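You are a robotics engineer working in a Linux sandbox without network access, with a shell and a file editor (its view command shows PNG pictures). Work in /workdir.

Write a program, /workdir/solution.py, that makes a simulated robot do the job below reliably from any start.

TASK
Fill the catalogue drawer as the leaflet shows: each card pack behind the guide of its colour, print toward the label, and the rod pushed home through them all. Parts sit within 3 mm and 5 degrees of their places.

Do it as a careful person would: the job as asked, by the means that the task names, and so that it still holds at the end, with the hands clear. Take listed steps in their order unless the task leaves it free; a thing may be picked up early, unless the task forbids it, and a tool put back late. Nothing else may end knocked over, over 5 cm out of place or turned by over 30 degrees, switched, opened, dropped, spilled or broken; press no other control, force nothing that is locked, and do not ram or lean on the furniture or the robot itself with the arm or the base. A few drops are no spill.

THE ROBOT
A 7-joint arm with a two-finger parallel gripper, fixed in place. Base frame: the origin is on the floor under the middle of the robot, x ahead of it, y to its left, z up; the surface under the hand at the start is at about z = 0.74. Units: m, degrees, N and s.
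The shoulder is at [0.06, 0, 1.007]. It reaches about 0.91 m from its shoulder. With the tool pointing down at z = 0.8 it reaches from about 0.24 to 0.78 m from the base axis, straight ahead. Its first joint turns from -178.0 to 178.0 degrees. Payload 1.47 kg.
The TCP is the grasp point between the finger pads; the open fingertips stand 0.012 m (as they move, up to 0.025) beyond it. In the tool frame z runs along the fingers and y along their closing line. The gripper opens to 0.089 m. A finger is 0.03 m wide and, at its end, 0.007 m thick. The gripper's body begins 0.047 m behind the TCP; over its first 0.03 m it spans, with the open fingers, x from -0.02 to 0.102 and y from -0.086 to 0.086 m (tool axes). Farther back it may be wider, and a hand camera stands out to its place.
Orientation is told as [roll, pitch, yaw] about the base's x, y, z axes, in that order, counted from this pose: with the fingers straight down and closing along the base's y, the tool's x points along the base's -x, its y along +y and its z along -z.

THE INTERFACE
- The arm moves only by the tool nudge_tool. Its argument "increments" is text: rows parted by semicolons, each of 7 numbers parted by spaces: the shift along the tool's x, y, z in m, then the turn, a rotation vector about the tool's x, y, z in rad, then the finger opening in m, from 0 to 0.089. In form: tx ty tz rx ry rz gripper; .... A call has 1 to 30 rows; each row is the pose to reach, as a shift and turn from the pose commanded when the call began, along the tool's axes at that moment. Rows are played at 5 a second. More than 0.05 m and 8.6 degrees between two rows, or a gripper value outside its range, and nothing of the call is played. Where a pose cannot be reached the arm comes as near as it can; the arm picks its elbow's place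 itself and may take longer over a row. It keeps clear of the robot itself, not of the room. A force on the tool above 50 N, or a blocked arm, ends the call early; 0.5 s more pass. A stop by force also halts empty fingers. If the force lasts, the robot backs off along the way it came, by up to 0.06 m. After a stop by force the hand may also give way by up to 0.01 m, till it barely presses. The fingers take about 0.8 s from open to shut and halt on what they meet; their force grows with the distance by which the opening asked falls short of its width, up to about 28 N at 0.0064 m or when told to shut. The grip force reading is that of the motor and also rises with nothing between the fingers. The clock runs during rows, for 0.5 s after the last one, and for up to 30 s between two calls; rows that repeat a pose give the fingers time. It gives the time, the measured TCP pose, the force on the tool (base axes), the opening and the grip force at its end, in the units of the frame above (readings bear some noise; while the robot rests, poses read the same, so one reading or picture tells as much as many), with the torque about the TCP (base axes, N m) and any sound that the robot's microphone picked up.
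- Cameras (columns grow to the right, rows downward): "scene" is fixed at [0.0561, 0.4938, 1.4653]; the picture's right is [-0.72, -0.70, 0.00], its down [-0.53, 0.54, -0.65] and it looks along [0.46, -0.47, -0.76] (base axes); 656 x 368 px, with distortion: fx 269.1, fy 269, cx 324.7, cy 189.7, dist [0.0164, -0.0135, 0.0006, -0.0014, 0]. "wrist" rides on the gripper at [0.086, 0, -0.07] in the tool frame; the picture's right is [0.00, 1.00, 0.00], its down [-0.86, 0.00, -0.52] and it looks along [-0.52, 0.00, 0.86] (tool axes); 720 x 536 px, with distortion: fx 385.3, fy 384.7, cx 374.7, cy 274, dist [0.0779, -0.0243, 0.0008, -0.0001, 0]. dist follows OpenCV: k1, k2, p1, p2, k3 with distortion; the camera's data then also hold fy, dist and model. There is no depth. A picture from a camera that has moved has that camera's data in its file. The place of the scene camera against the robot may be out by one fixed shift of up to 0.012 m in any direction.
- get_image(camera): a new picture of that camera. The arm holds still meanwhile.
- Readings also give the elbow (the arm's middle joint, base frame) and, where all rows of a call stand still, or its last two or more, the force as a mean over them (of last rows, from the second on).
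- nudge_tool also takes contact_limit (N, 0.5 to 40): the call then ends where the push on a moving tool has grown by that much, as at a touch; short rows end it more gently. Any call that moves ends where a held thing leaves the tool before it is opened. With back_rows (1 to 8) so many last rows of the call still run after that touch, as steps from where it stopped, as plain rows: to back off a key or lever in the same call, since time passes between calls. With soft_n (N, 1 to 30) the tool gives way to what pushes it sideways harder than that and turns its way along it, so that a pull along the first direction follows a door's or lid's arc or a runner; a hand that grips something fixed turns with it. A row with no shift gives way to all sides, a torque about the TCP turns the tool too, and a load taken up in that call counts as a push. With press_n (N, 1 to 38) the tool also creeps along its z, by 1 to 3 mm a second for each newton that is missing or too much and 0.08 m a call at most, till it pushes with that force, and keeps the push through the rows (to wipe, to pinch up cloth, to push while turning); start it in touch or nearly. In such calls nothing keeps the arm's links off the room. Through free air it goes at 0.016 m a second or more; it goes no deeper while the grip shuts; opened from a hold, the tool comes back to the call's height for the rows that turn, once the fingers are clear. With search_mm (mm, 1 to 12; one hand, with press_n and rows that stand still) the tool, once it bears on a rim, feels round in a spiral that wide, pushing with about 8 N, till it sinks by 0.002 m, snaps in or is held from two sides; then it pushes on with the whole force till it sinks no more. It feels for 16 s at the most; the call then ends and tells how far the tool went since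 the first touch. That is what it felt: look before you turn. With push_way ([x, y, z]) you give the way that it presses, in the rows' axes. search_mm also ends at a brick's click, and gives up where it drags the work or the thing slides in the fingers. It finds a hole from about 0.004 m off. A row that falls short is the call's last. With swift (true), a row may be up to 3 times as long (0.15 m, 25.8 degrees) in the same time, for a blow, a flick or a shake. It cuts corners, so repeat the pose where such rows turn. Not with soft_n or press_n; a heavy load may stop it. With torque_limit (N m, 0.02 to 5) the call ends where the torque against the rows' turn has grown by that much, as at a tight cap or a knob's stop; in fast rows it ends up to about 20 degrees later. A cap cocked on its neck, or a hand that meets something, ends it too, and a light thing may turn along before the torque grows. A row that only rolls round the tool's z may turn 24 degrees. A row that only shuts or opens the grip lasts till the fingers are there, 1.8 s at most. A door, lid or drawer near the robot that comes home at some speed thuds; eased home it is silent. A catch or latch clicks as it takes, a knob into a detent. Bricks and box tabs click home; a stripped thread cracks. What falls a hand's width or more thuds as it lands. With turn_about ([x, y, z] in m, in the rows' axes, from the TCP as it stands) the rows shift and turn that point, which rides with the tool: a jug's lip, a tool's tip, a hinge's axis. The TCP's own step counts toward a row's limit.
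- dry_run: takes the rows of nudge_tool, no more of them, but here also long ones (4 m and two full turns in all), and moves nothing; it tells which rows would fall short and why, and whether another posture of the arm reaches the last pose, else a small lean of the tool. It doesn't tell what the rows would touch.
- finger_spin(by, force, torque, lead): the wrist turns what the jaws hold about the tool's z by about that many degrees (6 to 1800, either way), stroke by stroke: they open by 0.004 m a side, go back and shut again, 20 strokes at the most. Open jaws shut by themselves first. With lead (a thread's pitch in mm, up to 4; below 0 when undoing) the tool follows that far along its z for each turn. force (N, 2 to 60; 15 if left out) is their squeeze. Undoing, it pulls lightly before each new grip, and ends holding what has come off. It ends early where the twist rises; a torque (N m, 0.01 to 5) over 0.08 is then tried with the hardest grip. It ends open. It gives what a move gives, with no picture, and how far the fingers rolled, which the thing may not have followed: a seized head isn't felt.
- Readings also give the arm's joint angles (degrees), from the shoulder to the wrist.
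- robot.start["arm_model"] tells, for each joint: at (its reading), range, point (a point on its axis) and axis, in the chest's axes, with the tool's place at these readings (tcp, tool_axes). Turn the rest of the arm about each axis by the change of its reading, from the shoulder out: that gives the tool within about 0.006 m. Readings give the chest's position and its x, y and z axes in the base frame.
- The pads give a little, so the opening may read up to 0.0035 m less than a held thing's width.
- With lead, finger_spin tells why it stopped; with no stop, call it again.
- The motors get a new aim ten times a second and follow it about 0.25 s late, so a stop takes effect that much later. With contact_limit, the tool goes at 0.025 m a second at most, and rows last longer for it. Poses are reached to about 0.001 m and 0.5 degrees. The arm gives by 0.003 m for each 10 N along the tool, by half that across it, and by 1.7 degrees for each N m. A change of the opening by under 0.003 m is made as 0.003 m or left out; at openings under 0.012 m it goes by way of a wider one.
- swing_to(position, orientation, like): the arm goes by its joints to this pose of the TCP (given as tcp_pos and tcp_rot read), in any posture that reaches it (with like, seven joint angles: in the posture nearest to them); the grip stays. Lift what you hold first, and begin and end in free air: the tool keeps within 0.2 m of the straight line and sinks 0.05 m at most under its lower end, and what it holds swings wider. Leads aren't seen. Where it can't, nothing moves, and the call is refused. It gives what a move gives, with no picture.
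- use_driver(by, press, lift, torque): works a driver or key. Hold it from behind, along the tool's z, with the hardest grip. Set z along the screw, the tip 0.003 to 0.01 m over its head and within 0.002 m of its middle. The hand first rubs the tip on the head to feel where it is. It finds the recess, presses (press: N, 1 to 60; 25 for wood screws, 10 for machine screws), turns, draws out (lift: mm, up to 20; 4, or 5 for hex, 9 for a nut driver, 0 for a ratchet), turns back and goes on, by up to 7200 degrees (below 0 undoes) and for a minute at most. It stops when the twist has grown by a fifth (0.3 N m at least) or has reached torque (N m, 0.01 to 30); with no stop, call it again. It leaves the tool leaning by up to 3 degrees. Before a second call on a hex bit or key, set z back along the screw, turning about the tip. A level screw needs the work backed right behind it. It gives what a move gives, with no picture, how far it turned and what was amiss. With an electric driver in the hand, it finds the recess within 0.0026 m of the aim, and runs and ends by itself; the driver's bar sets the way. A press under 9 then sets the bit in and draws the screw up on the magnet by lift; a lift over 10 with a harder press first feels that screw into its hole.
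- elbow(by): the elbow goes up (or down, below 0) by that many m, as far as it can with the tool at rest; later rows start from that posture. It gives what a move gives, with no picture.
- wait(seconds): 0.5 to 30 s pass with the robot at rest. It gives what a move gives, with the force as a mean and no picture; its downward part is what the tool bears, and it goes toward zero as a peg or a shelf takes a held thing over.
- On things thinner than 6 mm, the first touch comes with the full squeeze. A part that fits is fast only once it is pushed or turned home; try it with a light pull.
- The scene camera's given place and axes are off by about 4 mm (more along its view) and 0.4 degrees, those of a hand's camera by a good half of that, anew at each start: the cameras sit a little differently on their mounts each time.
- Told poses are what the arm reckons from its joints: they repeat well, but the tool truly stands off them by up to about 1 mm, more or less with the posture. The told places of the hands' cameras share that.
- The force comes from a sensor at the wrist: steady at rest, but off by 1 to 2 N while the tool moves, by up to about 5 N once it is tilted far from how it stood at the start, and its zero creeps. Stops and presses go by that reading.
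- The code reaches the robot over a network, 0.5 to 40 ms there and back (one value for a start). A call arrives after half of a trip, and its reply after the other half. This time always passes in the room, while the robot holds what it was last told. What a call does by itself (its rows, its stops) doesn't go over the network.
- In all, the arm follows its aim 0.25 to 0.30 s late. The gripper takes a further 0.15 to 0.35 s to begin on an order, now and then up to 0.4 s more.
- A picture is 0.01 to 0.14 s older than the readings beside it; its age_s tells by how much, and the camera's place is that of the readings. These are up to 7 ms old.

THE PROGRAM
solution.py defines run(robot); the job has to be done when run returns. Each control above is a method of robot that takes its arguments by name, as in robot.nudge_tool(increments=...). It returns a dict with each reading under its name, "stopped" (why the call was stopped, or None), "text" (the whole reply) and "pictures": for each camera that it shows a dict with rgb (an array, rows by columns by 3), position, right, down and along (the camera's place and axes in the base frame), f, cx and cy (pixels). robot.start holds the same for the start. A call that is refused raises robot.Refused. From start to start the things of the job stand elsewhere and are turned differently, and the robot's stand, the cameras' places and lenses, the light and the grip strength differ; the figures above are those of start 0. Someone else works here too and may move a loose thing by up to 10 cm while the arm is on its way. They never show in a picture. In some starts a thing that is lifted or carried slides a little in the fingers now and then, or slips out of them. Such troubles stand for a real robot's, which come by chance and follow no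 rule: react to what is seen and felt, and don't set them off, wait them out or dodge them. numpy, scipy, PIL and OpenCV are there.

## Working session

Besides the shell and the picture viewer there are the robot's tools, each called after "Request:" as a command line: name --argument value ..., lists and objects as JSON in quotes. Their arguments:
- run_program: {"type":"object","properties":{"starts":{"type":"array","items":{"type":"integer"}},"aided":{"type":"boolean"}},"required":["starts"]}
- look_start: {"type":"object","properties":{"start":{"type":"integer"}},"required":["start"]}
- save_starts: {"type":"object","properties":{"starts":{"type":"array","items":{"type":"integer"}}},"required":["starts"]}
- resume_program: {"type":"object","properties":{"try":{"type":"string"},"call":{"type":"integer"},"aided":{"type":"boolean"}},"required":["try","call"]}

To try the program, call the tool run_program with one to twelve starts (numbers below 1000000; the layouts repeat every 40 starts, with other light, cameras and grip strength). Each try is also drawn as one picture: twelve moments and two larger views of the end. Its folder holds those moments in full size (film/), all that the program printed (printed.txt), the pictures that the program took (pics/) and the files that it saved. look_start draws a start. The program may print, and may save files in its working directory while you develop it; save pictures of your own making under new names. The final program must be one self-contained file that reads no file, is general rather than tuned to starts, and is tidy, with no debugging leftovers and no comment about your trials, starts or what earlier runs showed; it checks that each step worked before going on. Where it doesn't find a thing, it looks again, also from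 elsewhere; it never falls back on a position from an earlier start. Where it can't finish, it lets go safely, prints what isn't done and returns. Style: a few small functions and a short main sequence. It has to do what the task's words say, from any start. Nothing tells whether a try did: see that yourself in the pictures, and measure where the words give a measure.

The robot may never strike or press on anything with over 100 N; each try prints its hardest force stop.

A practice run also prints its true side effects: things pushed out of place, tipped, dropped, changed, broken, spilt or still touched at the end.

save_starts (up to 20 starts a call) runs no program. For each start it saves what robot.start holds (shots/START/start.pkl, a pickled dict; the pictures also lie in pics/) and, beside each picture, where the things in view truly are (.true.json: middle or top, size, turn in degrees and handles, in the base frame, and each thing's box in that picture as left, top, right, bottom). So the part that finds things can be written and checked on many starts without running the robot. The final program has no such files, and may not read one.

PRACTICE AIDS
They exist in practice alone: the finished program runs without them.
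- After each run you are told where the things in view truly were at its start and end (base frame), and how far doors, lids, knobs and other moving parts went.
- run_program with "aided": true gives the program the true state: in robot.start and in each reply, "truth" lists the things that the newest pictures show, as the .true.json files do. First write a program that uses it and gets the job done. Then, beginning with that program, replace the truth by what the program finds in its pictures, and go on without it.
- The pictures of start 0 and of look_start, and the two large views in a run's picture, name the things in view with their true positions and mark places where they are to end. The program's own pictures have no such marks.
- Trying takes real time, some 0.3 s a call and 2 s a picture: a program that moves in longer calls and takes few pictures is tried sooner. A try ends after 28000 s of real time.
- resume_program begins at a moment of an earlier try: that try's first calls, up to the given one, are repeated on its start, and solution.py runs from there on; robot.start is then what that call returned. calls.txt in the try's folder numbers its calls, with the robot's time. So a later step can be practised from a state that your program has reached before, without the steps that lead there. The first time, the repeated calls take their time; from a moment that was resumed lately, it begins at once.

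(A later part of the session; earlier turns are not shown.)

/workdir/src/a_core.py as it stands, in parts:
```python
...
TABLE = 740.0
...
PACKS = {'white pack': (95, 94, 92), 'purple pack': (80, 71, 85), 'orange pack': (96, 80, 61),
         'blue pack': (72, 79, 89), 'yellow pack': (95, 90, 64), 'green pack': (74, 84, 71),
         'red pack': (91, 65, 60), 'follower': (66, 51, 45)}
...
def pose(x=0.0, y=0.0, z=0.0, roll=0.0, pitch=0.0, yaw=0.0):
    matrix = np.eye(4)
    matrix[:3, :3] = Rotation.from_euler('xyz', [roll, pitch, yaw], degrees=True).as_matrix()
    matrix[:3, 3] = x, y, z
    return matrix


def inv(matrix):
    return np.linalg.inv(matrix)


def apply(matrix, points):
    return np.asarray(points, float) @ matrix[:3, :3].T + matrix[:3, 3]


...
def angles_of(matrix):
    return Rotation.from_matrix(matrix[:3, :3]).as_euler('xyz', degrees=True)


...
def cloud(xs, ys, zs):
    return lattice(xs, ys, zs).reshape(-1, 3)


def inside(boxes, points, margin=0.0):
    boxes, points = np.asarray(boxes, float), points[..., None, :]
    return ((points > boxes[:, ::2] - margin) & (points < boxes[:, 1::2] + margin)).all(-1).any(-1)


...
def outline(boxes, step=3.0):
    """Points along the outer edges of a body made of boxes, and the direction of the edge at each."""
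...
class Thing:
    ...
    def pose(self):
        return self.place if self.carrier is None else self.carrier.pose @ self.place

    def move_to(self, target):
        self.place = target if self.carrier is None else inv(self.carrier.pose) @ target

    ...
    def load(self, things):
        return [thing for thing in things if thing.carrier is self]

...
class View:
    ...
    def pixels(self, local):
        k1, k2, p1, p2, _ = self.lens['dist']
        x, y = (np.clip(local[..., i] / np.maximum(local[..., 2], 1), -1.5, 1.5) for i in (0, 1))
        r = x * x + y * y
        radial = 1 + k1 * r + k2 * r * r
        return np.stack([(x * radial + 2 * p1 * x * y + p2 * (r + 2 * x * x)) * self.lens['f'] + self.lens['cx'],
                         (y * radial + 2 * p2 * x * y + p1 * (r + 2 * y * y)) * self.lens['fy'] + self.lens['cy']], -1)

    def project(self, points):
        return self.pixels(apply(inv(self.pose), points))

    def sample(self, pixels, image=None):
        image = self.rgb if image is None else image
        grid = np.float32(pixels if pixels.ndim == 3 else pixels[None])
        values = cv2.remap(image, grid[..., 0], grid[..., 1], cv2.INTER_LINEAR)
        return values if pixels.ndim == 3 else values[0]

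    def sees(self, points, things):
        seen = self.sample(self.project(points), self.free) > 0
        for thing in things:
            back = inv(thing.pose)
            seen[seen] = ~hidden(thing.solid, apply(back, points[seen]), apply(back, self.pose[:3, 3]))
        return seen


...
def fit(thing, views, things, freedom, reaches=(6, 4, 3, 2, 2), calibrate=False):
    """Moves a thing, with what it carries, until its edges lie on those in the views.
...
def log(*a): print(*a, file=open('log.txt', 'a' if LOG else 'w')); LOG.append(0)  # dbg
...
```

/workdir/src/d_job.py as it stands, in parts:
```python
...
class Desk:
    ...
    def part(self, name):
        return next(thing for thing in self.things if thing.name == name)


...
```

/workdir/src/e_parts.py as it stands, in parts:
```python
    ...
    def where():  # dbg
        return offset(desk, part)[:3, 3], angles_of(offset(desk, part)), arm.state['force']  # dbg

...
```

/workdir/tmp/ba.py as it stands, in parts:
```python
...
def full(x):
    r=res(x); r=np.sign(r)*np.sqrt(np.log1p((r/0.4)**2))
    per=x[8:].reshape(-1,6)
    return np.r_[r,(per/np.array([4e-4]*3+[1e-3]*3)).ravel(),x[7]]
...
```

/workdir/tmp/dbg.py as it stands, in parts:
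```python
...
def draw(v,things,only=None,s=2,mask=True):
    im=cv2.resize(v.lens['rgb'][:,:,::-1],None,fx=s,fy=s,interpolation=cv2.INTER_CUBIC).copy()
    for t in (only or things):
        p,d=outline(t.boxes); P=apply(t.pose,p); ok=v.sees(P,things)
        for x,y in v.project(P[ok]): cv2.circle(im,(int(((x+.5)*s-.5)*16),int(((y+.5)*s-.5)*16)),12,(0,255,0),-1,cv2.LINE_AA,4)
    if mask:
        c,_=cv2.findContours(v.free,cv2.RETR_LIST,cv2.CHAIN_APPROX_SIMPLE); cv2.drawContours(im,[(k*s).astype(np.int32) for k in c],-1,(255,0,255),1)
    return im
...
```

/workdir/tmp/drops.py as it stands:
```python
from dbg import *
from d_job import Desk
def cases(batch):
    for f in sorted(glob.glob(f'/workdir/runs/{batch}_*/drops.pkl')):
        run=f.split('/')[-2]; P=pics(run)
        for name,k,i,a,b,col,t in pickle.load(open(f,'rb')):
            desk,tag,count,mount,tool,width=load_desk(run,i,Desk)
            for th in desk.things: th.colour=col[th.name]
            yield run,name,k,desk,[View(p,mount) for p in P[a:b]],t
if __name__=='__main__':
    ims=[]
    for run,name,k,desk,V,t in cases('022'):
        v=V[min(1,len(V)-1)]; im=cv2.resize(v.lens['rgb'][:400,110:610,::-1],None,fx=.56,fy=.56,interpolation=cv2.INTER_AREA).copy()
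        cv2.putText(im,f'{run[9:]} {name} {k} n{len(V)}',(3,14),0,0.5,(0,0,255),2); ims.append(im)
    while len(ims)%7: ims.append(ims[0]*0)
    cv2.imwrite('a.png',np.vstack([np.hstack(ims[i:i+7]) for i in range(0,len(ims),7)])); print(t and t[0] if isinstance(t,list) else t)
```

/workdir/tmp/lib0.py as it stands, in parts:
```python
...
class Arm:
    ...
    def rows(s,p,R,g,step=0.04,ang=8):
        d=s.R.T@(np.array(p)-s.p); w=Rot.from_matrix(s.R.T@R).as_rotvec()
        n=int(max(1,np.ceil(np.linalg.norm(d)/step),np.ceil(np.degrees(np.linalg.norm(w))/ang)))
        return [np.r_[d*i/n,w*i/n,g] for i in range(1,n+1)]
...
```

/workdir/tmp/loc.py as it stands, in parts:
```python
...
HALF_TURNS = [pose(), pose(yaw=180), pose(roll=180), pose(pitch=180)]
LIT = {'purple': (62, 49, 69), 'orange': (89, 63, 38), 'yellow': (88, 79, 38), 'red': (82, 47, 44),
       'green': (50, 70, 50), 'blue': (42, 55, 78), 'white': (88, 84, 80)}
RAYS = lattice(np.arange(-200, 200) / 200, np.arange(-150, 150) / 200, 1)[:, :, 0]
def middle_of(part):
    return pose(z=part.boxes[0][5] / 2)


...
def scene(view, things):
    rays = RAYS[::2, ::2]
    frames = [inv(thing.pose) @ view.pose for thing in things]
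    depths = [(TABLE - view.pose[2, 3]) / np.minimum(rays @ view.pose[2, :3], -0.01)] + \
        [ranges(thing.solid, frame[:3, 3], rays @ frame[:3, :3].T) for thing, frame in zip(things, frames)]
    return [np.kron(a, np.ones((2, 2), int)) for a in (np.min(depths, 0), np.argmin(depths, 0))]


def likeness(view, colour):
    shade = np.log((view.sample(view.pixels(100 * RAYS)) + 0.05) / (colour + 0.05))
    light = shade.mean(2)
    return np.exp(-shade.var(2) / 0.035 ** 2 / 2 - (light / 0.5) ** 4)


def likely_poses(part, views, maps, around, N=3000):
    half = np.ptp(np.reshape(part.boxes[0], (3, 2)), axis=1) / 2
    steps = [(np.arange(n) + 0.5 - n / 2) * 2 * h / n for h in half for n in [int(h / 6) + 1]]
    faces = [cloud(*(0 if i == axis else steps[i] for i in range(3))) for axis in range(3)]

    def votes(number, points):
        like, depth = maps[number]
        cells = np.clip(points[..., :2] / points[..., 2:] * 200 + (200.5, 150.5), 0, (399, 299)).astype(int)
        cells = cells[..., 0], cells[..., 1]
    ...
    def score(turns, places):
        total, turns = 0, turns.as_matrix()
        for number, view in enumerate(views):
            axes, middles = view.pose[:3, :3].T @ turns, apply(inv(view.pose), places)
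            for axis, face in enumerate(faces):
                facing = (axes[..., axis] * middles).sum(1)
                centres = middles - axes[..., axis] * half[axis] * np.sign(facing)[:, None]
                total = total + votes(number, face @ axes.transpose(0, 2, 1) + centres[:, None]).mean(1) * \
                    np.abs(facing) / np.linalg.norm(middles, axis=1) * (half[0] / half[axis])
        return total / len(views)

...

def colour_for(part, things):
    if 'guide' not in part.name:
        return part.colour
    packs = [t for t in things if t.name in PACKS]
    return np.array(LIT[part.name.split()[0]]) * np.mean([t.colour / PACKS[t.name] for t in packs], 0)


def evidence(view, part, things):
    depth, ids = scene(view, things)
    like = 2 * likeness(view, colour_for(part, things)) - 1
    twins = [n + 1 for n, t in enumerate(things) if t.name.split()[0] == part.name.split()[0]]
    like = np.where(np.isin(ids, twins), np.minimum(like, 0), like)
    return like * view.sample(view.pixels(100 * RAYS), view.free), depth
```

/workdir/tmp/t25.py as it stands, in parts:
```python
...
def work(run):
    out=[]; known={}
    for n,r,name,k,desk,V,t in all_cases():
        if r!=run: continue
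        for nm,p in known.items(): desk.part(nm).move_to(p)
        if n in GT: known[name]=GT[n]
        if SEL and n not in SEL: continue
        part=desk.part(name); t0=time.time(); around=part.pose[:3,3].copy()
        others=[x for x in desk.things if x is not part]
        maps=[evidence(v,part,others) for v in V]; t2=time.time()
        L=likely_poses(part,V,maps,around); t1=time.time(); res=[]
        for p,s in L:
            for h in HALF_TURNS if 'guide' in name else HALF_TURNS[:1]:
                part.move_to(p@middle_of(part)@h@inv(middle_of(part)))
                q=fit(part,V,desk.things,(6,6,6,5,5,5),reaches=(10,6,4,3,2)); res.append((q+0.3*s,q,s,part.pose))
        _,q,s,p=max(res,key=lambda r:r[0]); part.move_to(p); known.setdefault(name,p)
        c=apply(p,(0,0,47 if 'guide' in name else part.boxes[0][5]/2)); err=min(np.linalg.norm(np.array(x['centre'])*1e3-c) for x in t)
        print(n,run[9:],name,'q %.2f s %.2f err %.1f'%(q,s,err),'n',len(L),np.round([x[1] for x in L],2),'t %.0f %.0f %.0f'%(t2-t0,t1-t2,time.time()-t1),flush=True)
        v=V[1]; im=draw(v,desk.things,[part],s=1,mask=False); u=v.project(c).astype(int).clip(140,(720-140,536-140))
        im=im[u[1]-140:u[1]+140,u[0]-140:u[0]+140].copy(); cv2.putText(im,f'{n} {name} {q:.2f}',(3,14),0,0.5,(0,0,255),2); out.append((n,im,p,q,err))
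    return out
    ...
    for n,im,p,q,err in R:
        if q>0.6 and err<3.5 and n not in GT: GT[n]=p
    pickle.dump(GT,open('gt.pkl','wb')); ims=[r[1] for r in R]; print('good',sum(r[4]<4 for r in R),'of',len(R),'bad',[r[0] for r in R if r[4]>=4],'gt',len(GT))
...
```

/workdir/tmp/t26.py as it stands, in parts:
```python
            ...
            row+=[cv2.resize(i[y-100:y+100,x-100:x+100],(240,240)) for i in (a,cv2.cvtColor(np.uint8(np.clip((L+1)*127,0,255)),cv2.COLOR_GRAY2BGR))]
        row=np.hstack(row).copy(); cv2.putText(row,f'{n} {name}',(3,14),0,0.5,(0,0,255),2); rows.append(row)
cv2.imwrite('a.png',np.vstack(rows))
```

```bash
cd /workdir/tmp; python - <<'E'
s=open('loc.py').read()
a=s.index('def likeness'); b=s.index('def likely_poses')
s=s[:a]+'''def likeness(view, colour, cast):
    """1 where the picture has the colour, -1 where it has another, and 0 where it is too dark to tell."""
    shade, own = np.log(view.sample(view.pixels(100 * RAYS)) / cast + 5), np.log(np.add(colour, 5))
    tints, tint = shade - shade.mean(2, keepdims=True), own - own.mean()
    tints -= np.clip(tints @ tint / (tint @ tint), 0.9, 1.6)[..., None] * tint
    bright = np.clip((shade.mean(2) - own.mean() + 0.22 + 3 * np.linalg.norm(tint)) / 0.1, 0, 1)
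    return np.exp(-tints.var(2) / 0.03 ** 2 / 2) * (1 + bright) - 1


'''+s[b:]
a=s.index('def colour_for')
s=s[:a]+'''def colour_for(part, things):
    return PACKS[part.name] if part.name in PACKS else LIT[part.name.split()[0]]


def evidence(view, part, things):
    depth, ids = scene(view, things)
    cast = np.mean([t.colour / PACKS[t.name] for t in things if t.name in PACKS], 0)
    like = likeness(view, colour_for(part, things), cast)
    twins = [n + 1 for n, t in enumerate(things) if t.name.split()[0] in (part.name.split()[0], 'leaflet')]
    like = np.where(np.isin(ids, twins), np.minimum(like, 0), like)
    return like * view.sample(view.pixels(100 * RAYS), view.free), depth
'''
s=s.replace("'purple': (62, 49, 69), 'orange': (89, 63, 38), 'yellow': (88, 79, 38), 'red': (82, 47, 44),","'purple': (60, 47, 68), 'orange': (90, 64, 40), 'yellow': (87, 78, 37), 'red': (82, 47, 44),").replace("(50, 70, 50)","(56, 74, 56)")
open('loc.py','w').write(s)
E
export OMP_NUM_THREADS=1 OPENBLAS_NUM_THREADS=1; time python t25.py | sort -n
```

```text
0 13 purple guide q 0.79 s 0.84 err 0.5 n 3 [0.84 0.84 0.84] t 1 2 1
good 25 of 32 bad [7, 8, 13, 17, 18, 24, 26] gt 26
1 13 yellow pack q 0.96 s 0.52 err 0.6 n 2 [0.52 0.51] t 1 3 0
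2 13 orange guide q 0.94 s 0.81 err 0.8 n 2 [0.81 0.81] t 1 2 1
3 13 green pack q 0.82 s 0.27 err 0.9 n 6 [0.27 0.26 0.26 0.26 0.26 0.26] t 1 3 0
4 20 yellow guide q 0.84 s 0.80 err 1.2 n 3 [0.8  0.79 0.79] t 1 2 1
5 20 purple pack q 0.95 s 0.44 err 0.9 n 6 [0.45 0.44 0.44 0.44 0.44 0.44] t 1 3 0
6 20 red guide q 0.93 s 0.79 err 1.0 n 3 [0.79 0.79 0.79] t 1 2 1
7 20 orange pack q 0.60 s 0.77 err 107.1 n 6 [0.78 0.77 0.75 0.75 0.74 0.74] t 1 3 0
8 3 red guide q 0.79 s 0.10 err 18.0 n 3 [0.1 0.1 0.1] t 1 2 1
9 3 green pack q 0.98 s 0.48 err 1.1 n 2 [0.48 0.47] t 1 3 0
10 3 blue guide q 0.82 s 0.04 err 0.8 n 6 [0.04 0.04 0.03 0.03 0.03 0.03] t 1 2 2
11 3 yellow pack q 0.90 s 0.54 err 0.8 n 2 [0.54 0.53] t 1 3 0
12 31 yellow guide q 0.93 s 0.16 err 1.3 n 3 [0.16 0.16 0.16] t 1 2 1
13 31 green pack q 0.16 s 0.00 err 118.9 n 6 [0. 0. 0. 0. 0. 0.] t 1 3 0
14 31 red guide q 0.82 s 0.64 err 0.4 n 2 [0.64 0.64] t 1 3 1
15 31 follower q 0.77 s 0.80 err 0.6 n 3 [0.8 0.8 0.8] t 1 3 0
16 37 purple guide q 0.77 s 0.80 err 1.3 n 1 [0.8] t 1 2 0
17 37 blue pack q 0.48 s 0.75 err 20.9 n 2 [0.77 0.75] t 1 3 0
18 37 white guide q 0.85 s 0.43 err 19.1 n 6 [0.44 0.43 0.43 0.43 0.43 0.43] t 1 2 2
19 37 yellow pack q 0.65 s 0.87 err 1.3 n 5 [0.87 0.87 0.87 0.86 0.86] t 1 3 0
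20 4 green guide q 0.89 s 0.74 err 0.9 n 2 [0.75 0.74] t 1 3 1
21 4 white pack q 0.93 s 0.69 err 1.2 n 6 [0.69 0.69 0.69 0.69 0.69 0.69] t 1 3 0
22 4 yellow guide q 0.84 s 0.19 err 1.5 n 2 [0.19 0.18] t 1 3 1
23 4 follower q 0.79 s 0.23 err 0.7 n 5 [0.23 0.23 0.23 0.23 0.23] t 1 3 0
24 7 orange guide q 0.87 s 0.13 err 17.1 n 6 [0.13 0.13 0.13 0.12 0.12 0.12] t 1 2 2
25 7 red pack q 0.93 s 0.79 err 0.5 n 2 [0.79 0.78] t 1 3 0
26 7 white guide q 0.43 s 0.50 err 38.7 n 6 [0.5  0.49 0.49 0.49 0.48 0.48] t 1 3 2
27 7 blue pack q 0.86 s 0.98 err 0.9 n 5 [0.98 0.97 0.97 0.97 0.97] t 1 3 0
28 8 orange guide q 0.83 s 0.61 err 1.0 n 4 [0.62 0.61 0.61 0.61] t 1 2 1
29 8 yellow pack q 0.92 s 0.96 err 0.8 n 3 [0.96 0.96 0.96] t 1 3 0
30 8 green guide q 0.88 s 0.11 err 0.7 n 5 [0.11 0.11 0.11 0.11 0.11] t 1 2 1
31 8 white pack q 0.98 s 0.54 err 1.0 n 6 [0.54 0.54 0.54 0.54 0.54 0.54] t 1 3 0
real	1m27.527s
user	2m48.098s
sys	0m1.129s
```

```bash
cd /workdir/tmp; cat > t28.py <<'E'
from drops import *
from loc import *
GT=pickle.load(open('gt.pkl','rb'))
sel=list(map(int,sys.argv[1:])); rows=[]; known={}
for n,(run,name,k,desk,V,t) in enumerate(cases('022')):
    for (r,nm),p in known.items():
        if r==run: desk.part(nm).move_to(p)
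    if n in GT: known[run,name]=GT[n]
    if n in sel:
        part=desk.part(name); others=[x for x in desk.things if x is not part]; row=[]
        maps=[evidence(v,part,others) for v in V]; L=likely_poses(part,V,maps,part.pose[:3,3]); res=[]
        for p,s in L:
            for h in HALF_TURNS if 'guide' in name else HALF_TURNS[:1]:
                part.move_to(p@middle_of(part)@h@inv(middle_of(part)))
                q=fit(part,V,desk.things,(6,6,6,5,5,5),reaches=(10,6,4,3,2)); res.append((q+0.3*s,q,s,part.pose))
        _,q,s,p=max(res,key=lambda r:r[0]); part.move_to(p); c=apply(p,(0,0,40))
        print(n,name,c,angles_of(p),np.round([r[1] for r in res],2),[x for x in t if np.linalg.norm(np.array(x['centre'])*1e3-c)<25])
        for v,m in list(zip(V,maps))[:4]:
            u=v.project(c).astype(int).clip(120,(720-120,536-120)); im=draw(v,desk.things,[part],s=1,mask=False)[u[1]-120:u[1]+120,u[0]-120:u[0]+120]
            u=apply(inv(v.pose),c); x,y=np.clip(u[:2]/u[2]*200+(200,150),62,(338,238)).astype(int)
            row+=[im,cv2.resize(cv2.cvtColor(np.uint8(np.clip((m[0].T+1)*127,0,255)),cv2.COLOR_GRAY2BGR)[y-62:y+62,x-62:x+62],(240,240))]
        row=np.hstack(row).copy(); cv2.putText(row,f'{n} {name}',(3,14),0,0.5,(0,0,255),2); rows.append(row)
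cv2.imwrite('a.png',np.vstack(rows))
E
python t28.py 7 8 17 18 24 26
```

```text
7 orange pack [552.46  52.13 794.66] [158.49 -89.55 117.08] [0.58 0.6  0.2  0.27 0.3  0.3 ] []
8 red guide [ 564.98 -312.03  798.42] [ 179.58  -28.77 -117.57] [0.57 0.71 0.79 0.65 0.59 0.55 0.64 0.75 0.49 0.42 0.42 0.34] [{'name': 'guide card', 'centre': [0.567, -0.307, 0.808], 'size': [0.002, 0.134, 0.094], 'yaw': -118.0, 'tilt': 29, 'foot_top_z': [0.766, 0.849]}]
17 blue pack [349.98 636.53 767.42] [  0.22 -57.5  -62.9 ] [0.47 0.48] [{'name': 'card pack', 'centre': [0.354, 0.629, 0.786], 'size': [0.024, 0.125, 0.075], 'yaw': -61.0, 'tilt': 26, 'foot_top_z': [0.747, 0.825]}]
18 white guide [682.31  32.13 798.07] [179.49 -28.47 149.68] [0.63 0.6  0.57 0.57 0.85 0.83 0.69 0.82 0.57 0.62 0.58 0.57 0.57 0.58 0.56 0.6  0.68 0.72 0.85 0.81 0.6  0.56 0.63 0.63] [{'name': 'guide card', 'centre': [0.698, 0.021, 0.793], 'size': [0.002, 0.134, 0.094], 'yaw': -31.0, 'tilt': 3, 'foot_top_z': [0.746, 0.84]}, {'name': 'guide card', 'centre': [0.687, 0.03, 0.809], 'size': [0.002, 0.134, 0.094], 'yaw': -31.0, 'tilt': 25, 'foot_top_z': [0.766, 0.852]}]
24 orange guide [ 574.82 -282.26  782.94] [-179.92    0.39   68.27] [0.84 0.85 0.86 0.86 0.86 0.87 0.85 0.85 0.84 0.84 0.86 0.86 0.86 0.86 0.85 0.85 0.78 0.78 0.77 0.77 0.86 0.86 0.85 0.85] [{'name': 'guide card', 'centre': [0.576, -0.282, 0.793], 'size': [0.002, 0.134, 0.094], 'yaw': -112.0, 'tilt': 0, 'foot_top_z': [0.746, 0.84]}]
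26 white guide [ 576.14 -183.91  763.25] [-178.87   53.38   82.49] [0.37 0.41 0.34 0.26 0.38 0.37 0.29 0.37 0.03 0.03 0.   0.   0.   0.   0.   0.   0.   0.   0.   0.01 0.41 0.43 0.43 0.38] [{'name': 'guide card', 'centre': [0.577, -0.181, 0.777], 'size': [0.002, 0.134, 0.094], 'yaw': -98.0, 'tilt': 40, 'foot_top_z': [0.74, 0.814]}]
```

View /workdir/tmp/a.png

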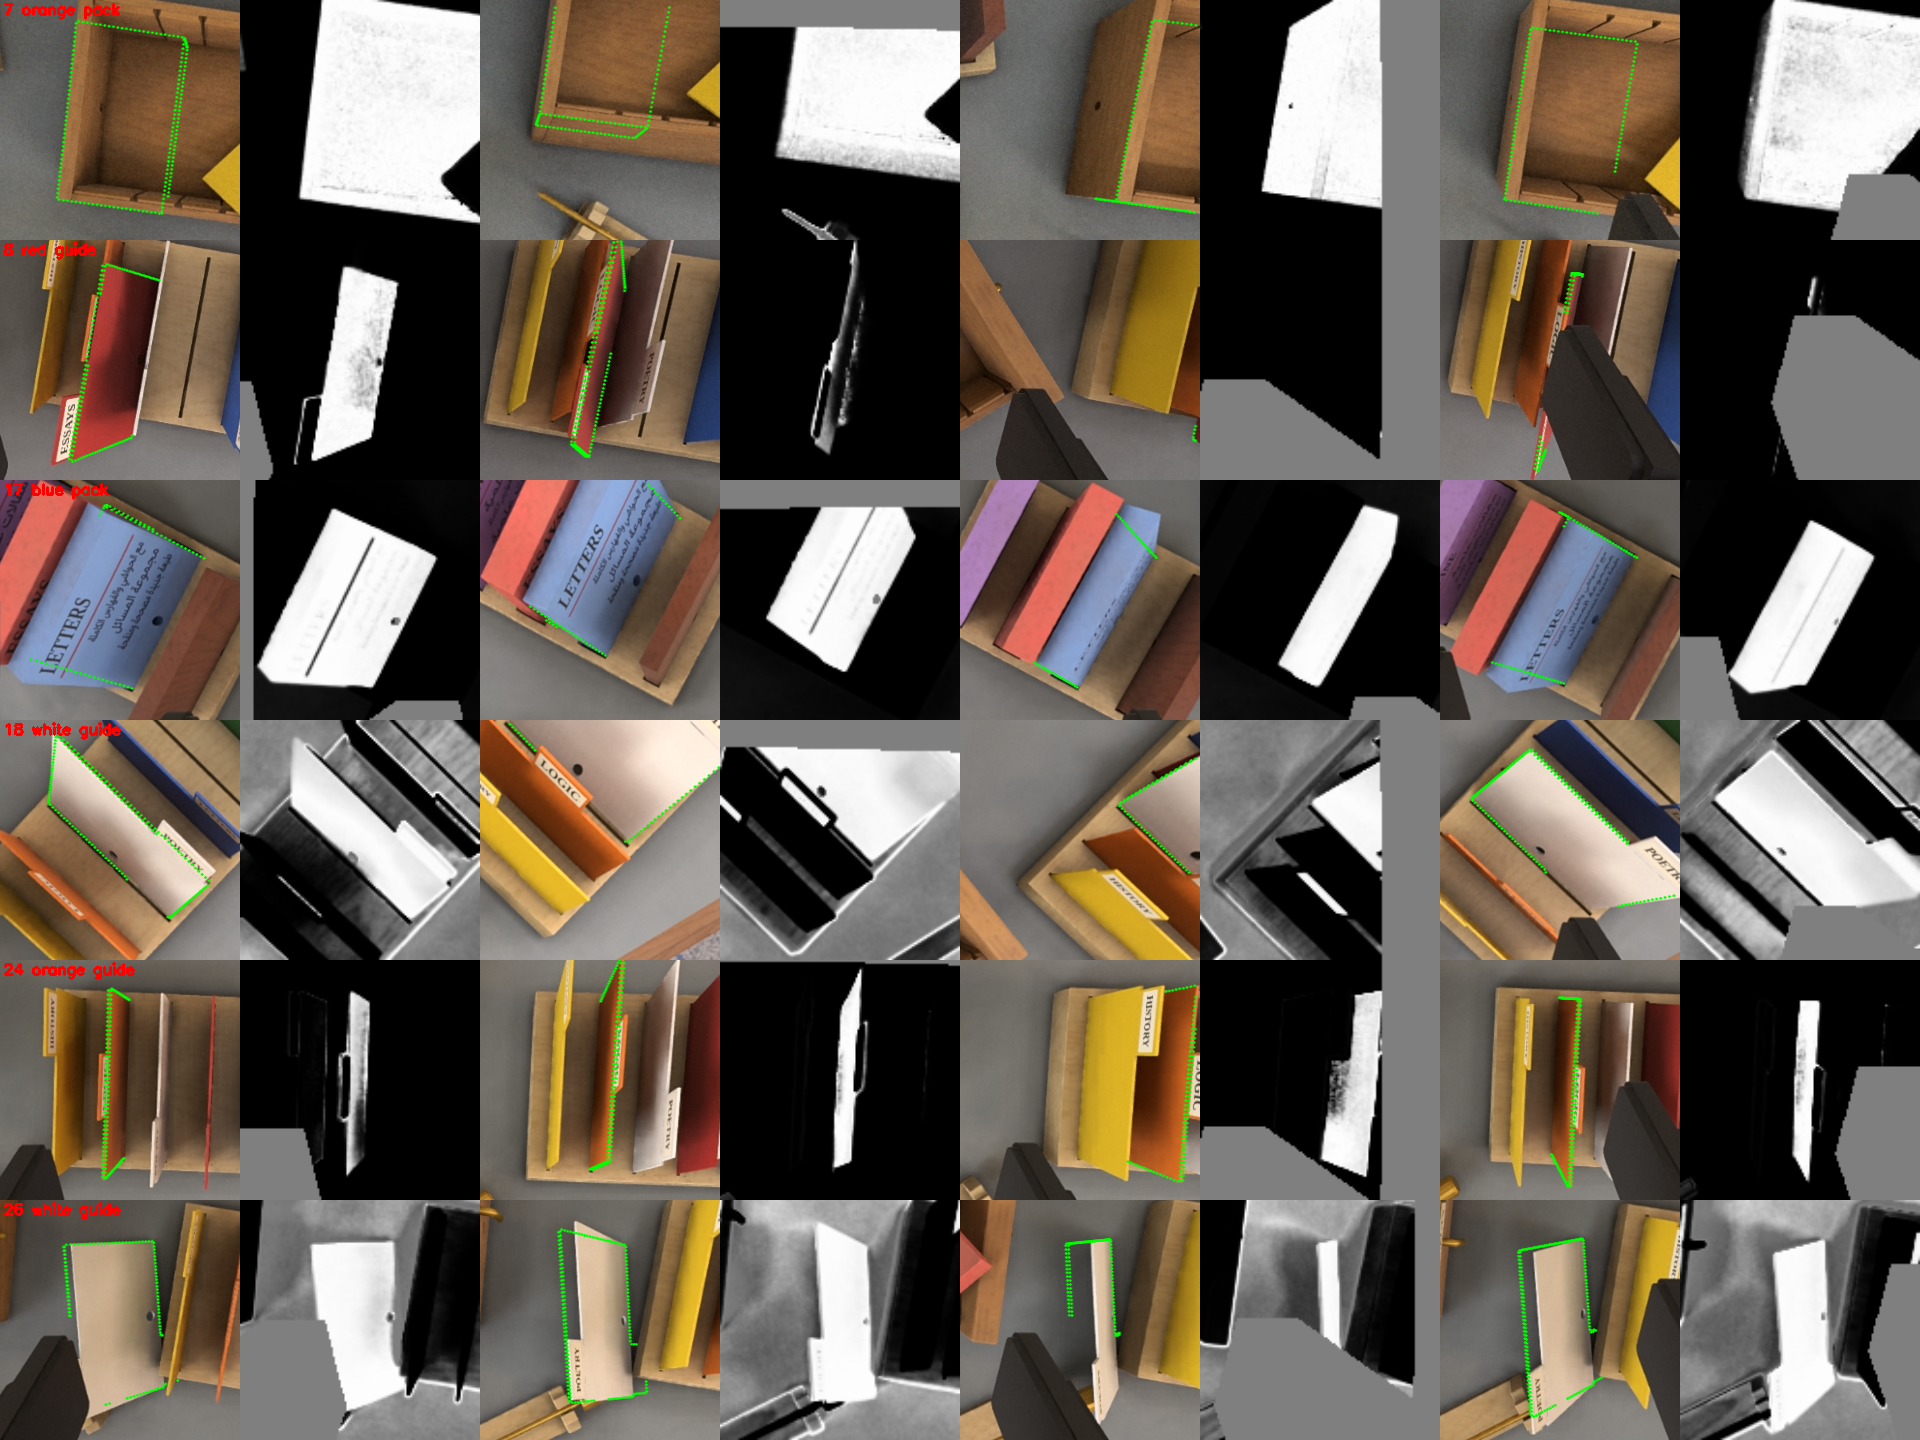

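```bash
cd /workdir/tmp; python - <<'E'
s=open('loc.py').read()
a=s.index('def likeness'); b=s.index('def likely_poses')
s=s[:a]+s[b:]
s=s.replace("np.abs(facing) / np.linalg.norm(middles, axis=1) * (half[0] / half[axis])","np.abs(facing) * 300 ** 2 / middles[:, 2] ** 3 * half[0] / half[axis]")
a=s.index('def evidence')
s=s[:a]+'''def evidence(view, part, things):
    """For each ray: 1 where it meets the part's colour, -1 where another, 0 where what is known explains it."""
    (depth, ids), pixels = scene(view, things), view.pixels(100 * RAYS)
    cast = np.mean([t.colour / PACKS[t.name] for t in things if t.name in PACKS], 0)
    shade, own = np.log(view.sample(pixels) / cast + 5), np.log(np.add(colour_for(part, things), 5))
    light, tint, free = shade.mean(2), own - own.mean(), view.sample(pixels, view.free) > 0
    error = shade - np.clip(shade @ tint / (tint @ tint), 0.9, 1.6)[..., None] * tint
    match, floor = np.exp(-error.var(2) / 0.03 ** 2 / 2), np.full(ids.shape, own.mean() - 0.4 - 3 * np.linalg.norm(tint))
    for region in (free & (ids == number) for number in np.unique(ids[free])):
        if np.percentile(match[region], 30) > 0.4:
            floor[region] = np.percentile(light[region], 60) + 0.05
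    return free * (match * (1 + np.clip((light - floor) / 0.12, 0, 1)) - 1), depth


def hole_shows(part, views, things):
    """Above 0 if the views show the hole where it should be, below 0 if they don't."""
    votes = []
    for view, side in itertools.product(views, (1, -1)):
        points = apply(part.pose, cloud(side * (part.boxes[0][1] + 0.2), (-9, -1.2, 1.2, 9), 10))
        if view.sees(points, things).all():
            left, *middle, right = view.sample(view.project(points))
            votes.append(min(np.linalg.norm(middle - (left + right) / 2, axis=1).min() / 0.1, 2) - 1)
    return np.sum(votes) / (len(votes) + 1)


def best_pose(part, views, things, L):
    before, middle, others = part.pose, middle_of(part), [t for t in things if t is not part]
    res = []
    for p, s in L:
        for h in HALF_TURNS:
            part.move_to(p @ middle @ h @ inv(middle))
            q = fit(part, views, things, (6, 6, 6, 5, 5, 5), reaches=(10, 6, 4, 3, 2))
            rim = apply(part.pose, outline(part.boxes)[0])
            sunk = np.mean(np.any([rim[:, 2] < TABLE - 3] + [inside(t.solid, apply(inv(t.pose), rim), -3) for t in others], 0))
            hole, turn = hole_shows(part, views, things), np.trace(before[:3, :3].T @ part.pose[:3, :3])
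            res.append((q + 0.3 * s + 0.2 * hole + 0.05 * turn - sunk, q, s, part.pose, hole, turn, sunk))
    return res
'''
open('loc.py','w').write(s)
s=open('t25.py').read()
a=s.index('        for p,s in L:'); b=s.index("        _,q,s,p=max")
s=s[:a]+"        res=best_pose(part,V,desk.things,L)\n"+s[b:].replace("_,q,s,p=max","_,q,s,p,*more=max").replace("'n',len(L),np.round([x[1] for x in L],2)","'n',len(L),'hole/turn/sunk',np.round(more,2),'ang',angles_of(p).round()")
s=s.replace("if q>0.6 and err<3.5 and n not in GT","if q>0.6 and err<3.5")
open('t25.py','w').write(s)
E
export OMP_NUM_THREADS=1 OPENBLAS_NUM_THREADS=1; time python t25.py | sort -n
```

```text
0 13 purple guide q 0.84 s 0.87 err 0.7 n 2 hole/turn/sunk [0.8  0.89 0.  ] ang [-94. -70.  13.] t 1 3 1
good 29 of 32 bad [13, 19, 26] gt 29
1 13 yellow pack q 0.96 s 0.78 err 0.6 n 2 hole/turn/sunk [0.34 2.97 0.  ] ang [-10.   0. -80.] t 1 3 1
2 13 orange guide q 0.94 s 0.65 err 0.8 n 2 hole/turn/sunk [0.8  0.92 0.  ] ang [-156.  -89.   43.] t 1 3 1
3 13 green pack q 0.82 s 0.30 err 0.9 n 3 hole/turn/sunk [0. 3. 0.] ang [  0.  -0. -90.] t 1 3 1
4 20 yellow guide q 0.84 s 0.88 err 1.2 n 1 hole/turn/sunk [0.8  0.51 0.  ] ang [-126.  -68.    5.] t 1 2 0
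5 20 purple pack q 0.95 s 0.52 err 0.9 n 2 hole/turn/sunk [0.01 2.82 0.14] ang [  5.  24. -70.] t 1 3 1
6 20 red guide q 0.93 s 0.72 err 1.0 n 2 hole/turn/sunk [ 0.75 -1.    0.  ] ang [ 154.   89. -106.] t 1 3 1
7 20 orange pack q 0.78 s 0.57 err 0.4 n 5 hole/turn/sunk [0.67 0.97 0.  ] ang [-164.  -89.   83.] t 1 3 2
8 3 red guide q 0.61 s 0.09 err 0.6 n 6 hole/turn/sunk [-0.29  2.55  0.  ] ang [  -0.  -27. -117.] t 1 3 2
9 3 green pack q 0.98 s 0.56 err 1.1 n 5 hole/turn/sunk [0.   3.   0.37] ang [  0.  -0. -90.] t 1 3 2
10 3 blue guide q 0.67 s 0.04 err 1.1 n 6 hole/turn/sunk [-0.37  2.9   0.  ] ang [ -0. -16. -93.] t 1 3 2
11 3 yellow pack q 0.90 s 0.43 err 0.9 n 1 hole/turn/sunk [0.   3.   0.37] ang [  0.  -0. -90.] t 1 3 0
12 31 yellow guide q 0.93 s 0.18 err 1.3 n 3 hole/turn/sunk [-0.2  3.   0. ] ang [ -1.  -0. -98.] t 1 3 1
13 31 green pack q 0.00 s 0.00 err 150.1 n 6 hole/turn/sunk [0.   1.24 0.  ] ang [ -47.   -1. -162.] t 1 4 2
14 31 red guide q 0.83 s 0.93 err 0.4 n 1 hole/turn/sunk [0.8 0.2 0. ] ang [-167.  -67.   81.] t 1 3 0
15 31 follower q 0.69 s 0.60 err 1.6 n 3 hole/turn/sunk [0.75 1.01 0.  ] ang [ -74.   88. -173.] t 1 3 1
16 37 purple guide q 0.77 s 0.87 err 1.3 n 2 hole/turn/sunk [0.8  0.82 0.  ] ang [-98. -65.  55.] t 1 3 1
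17 37 blue pack q 0.72 s 0.82 err 1.0 n 3 hole/turn/sunk [0.56 2.81 0.2 ] ang [  0. -25. -61.] t 1 3 1
18 37 white guide q 0.57 s 0.35 err 1.0 n 6 hole/turn/sunk [0.75 2.1  0.01] ang [  7.  56. -25.] t 1 3 2
19 37 yellow pack q 0.47 s 0.43 err 8.1 n 2 hole/turn/sunk [-0.38  1.89  0.27] ang [  1. -64. -46.] t 1 3 1
20 4 green guide q 0.89 s 0.67 err 0.9 n 1 hole/turn/sunk [0.8  0.44 0.  ] ang [180.  74.  81.] t 1 3 0
21 4 white pack q 0.93 s 0.81 err 1.2 n 4 hole/turn/sunk [0.8  0.91 0.  ] ang [-81.  58. 168.] t 1 3 2
22 4 yellow guide q 0.83 s 0.26 err 1.5 n 3 hole/turn/sunk [-0.21  2.8   0.  ] ang [ -26.    0. -102.] t 1 3 1
23 4 follower q 0.79 s 0.27 err 0.7 n 2 hole/turn/sunk [0.06 3.   0.  ] ang [   0.    0. -101.] t 1 3 1
24 7 orange guide q 0.85 s 0.14 err 2.1 n 6 hole/turn/sunk [0.   3.   0.36] ang [  -0.   -0. -112.] t 1 3 2
25 7 red pack q 0.93 s 0.93 err 0.5 n 2 hole/turn/sunk [0.8  1.48 0.  ] ang [ -63.   54. -125.] t 1 3 1
26 7 white guide q 0.51 s 0.31 err 14.1 n 2 hole/turn/sunk [-0.69  2.46  0.  ] ang [ -0. -42. -98.] t 1 3 1
27 7 blue pack q 0.84 s 0.98 err 0.9 n 2 hole/turn/sunk [0.8  0.99 0.  ] ang [162. -90. 101.] t 1 3 1
28 8 orange guide q 0.84 s 0.64 err 1.0 n 4 hole/turn/sunk [0.8  0.88 0.  ] ang [-90. -64. -18.] t 1 3 2
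29 8 yellow pack q 0.92 s 0.84 err 0.8 n 4 hole/turn/sunk [0.8  1.01 0.  ] ang [ -22.   89. -109.] t 1 3 2
30 8 green guide q 0.88 s 0.10 err 0.7 n 4 hole/turn/sunk [0.06 2.85 0.  ] ang [   0.  -22. -103.] t 1 3 1
31 8 white pack q 0.98 s 0.61 err 0.9 n 6 hole/turn/sunk [0.8  0.99 0.  ] ang [-90.  61. 179.] t 1 3 2
real	1m41.955s
user	3m13.370s
sys	0m1.188s
```

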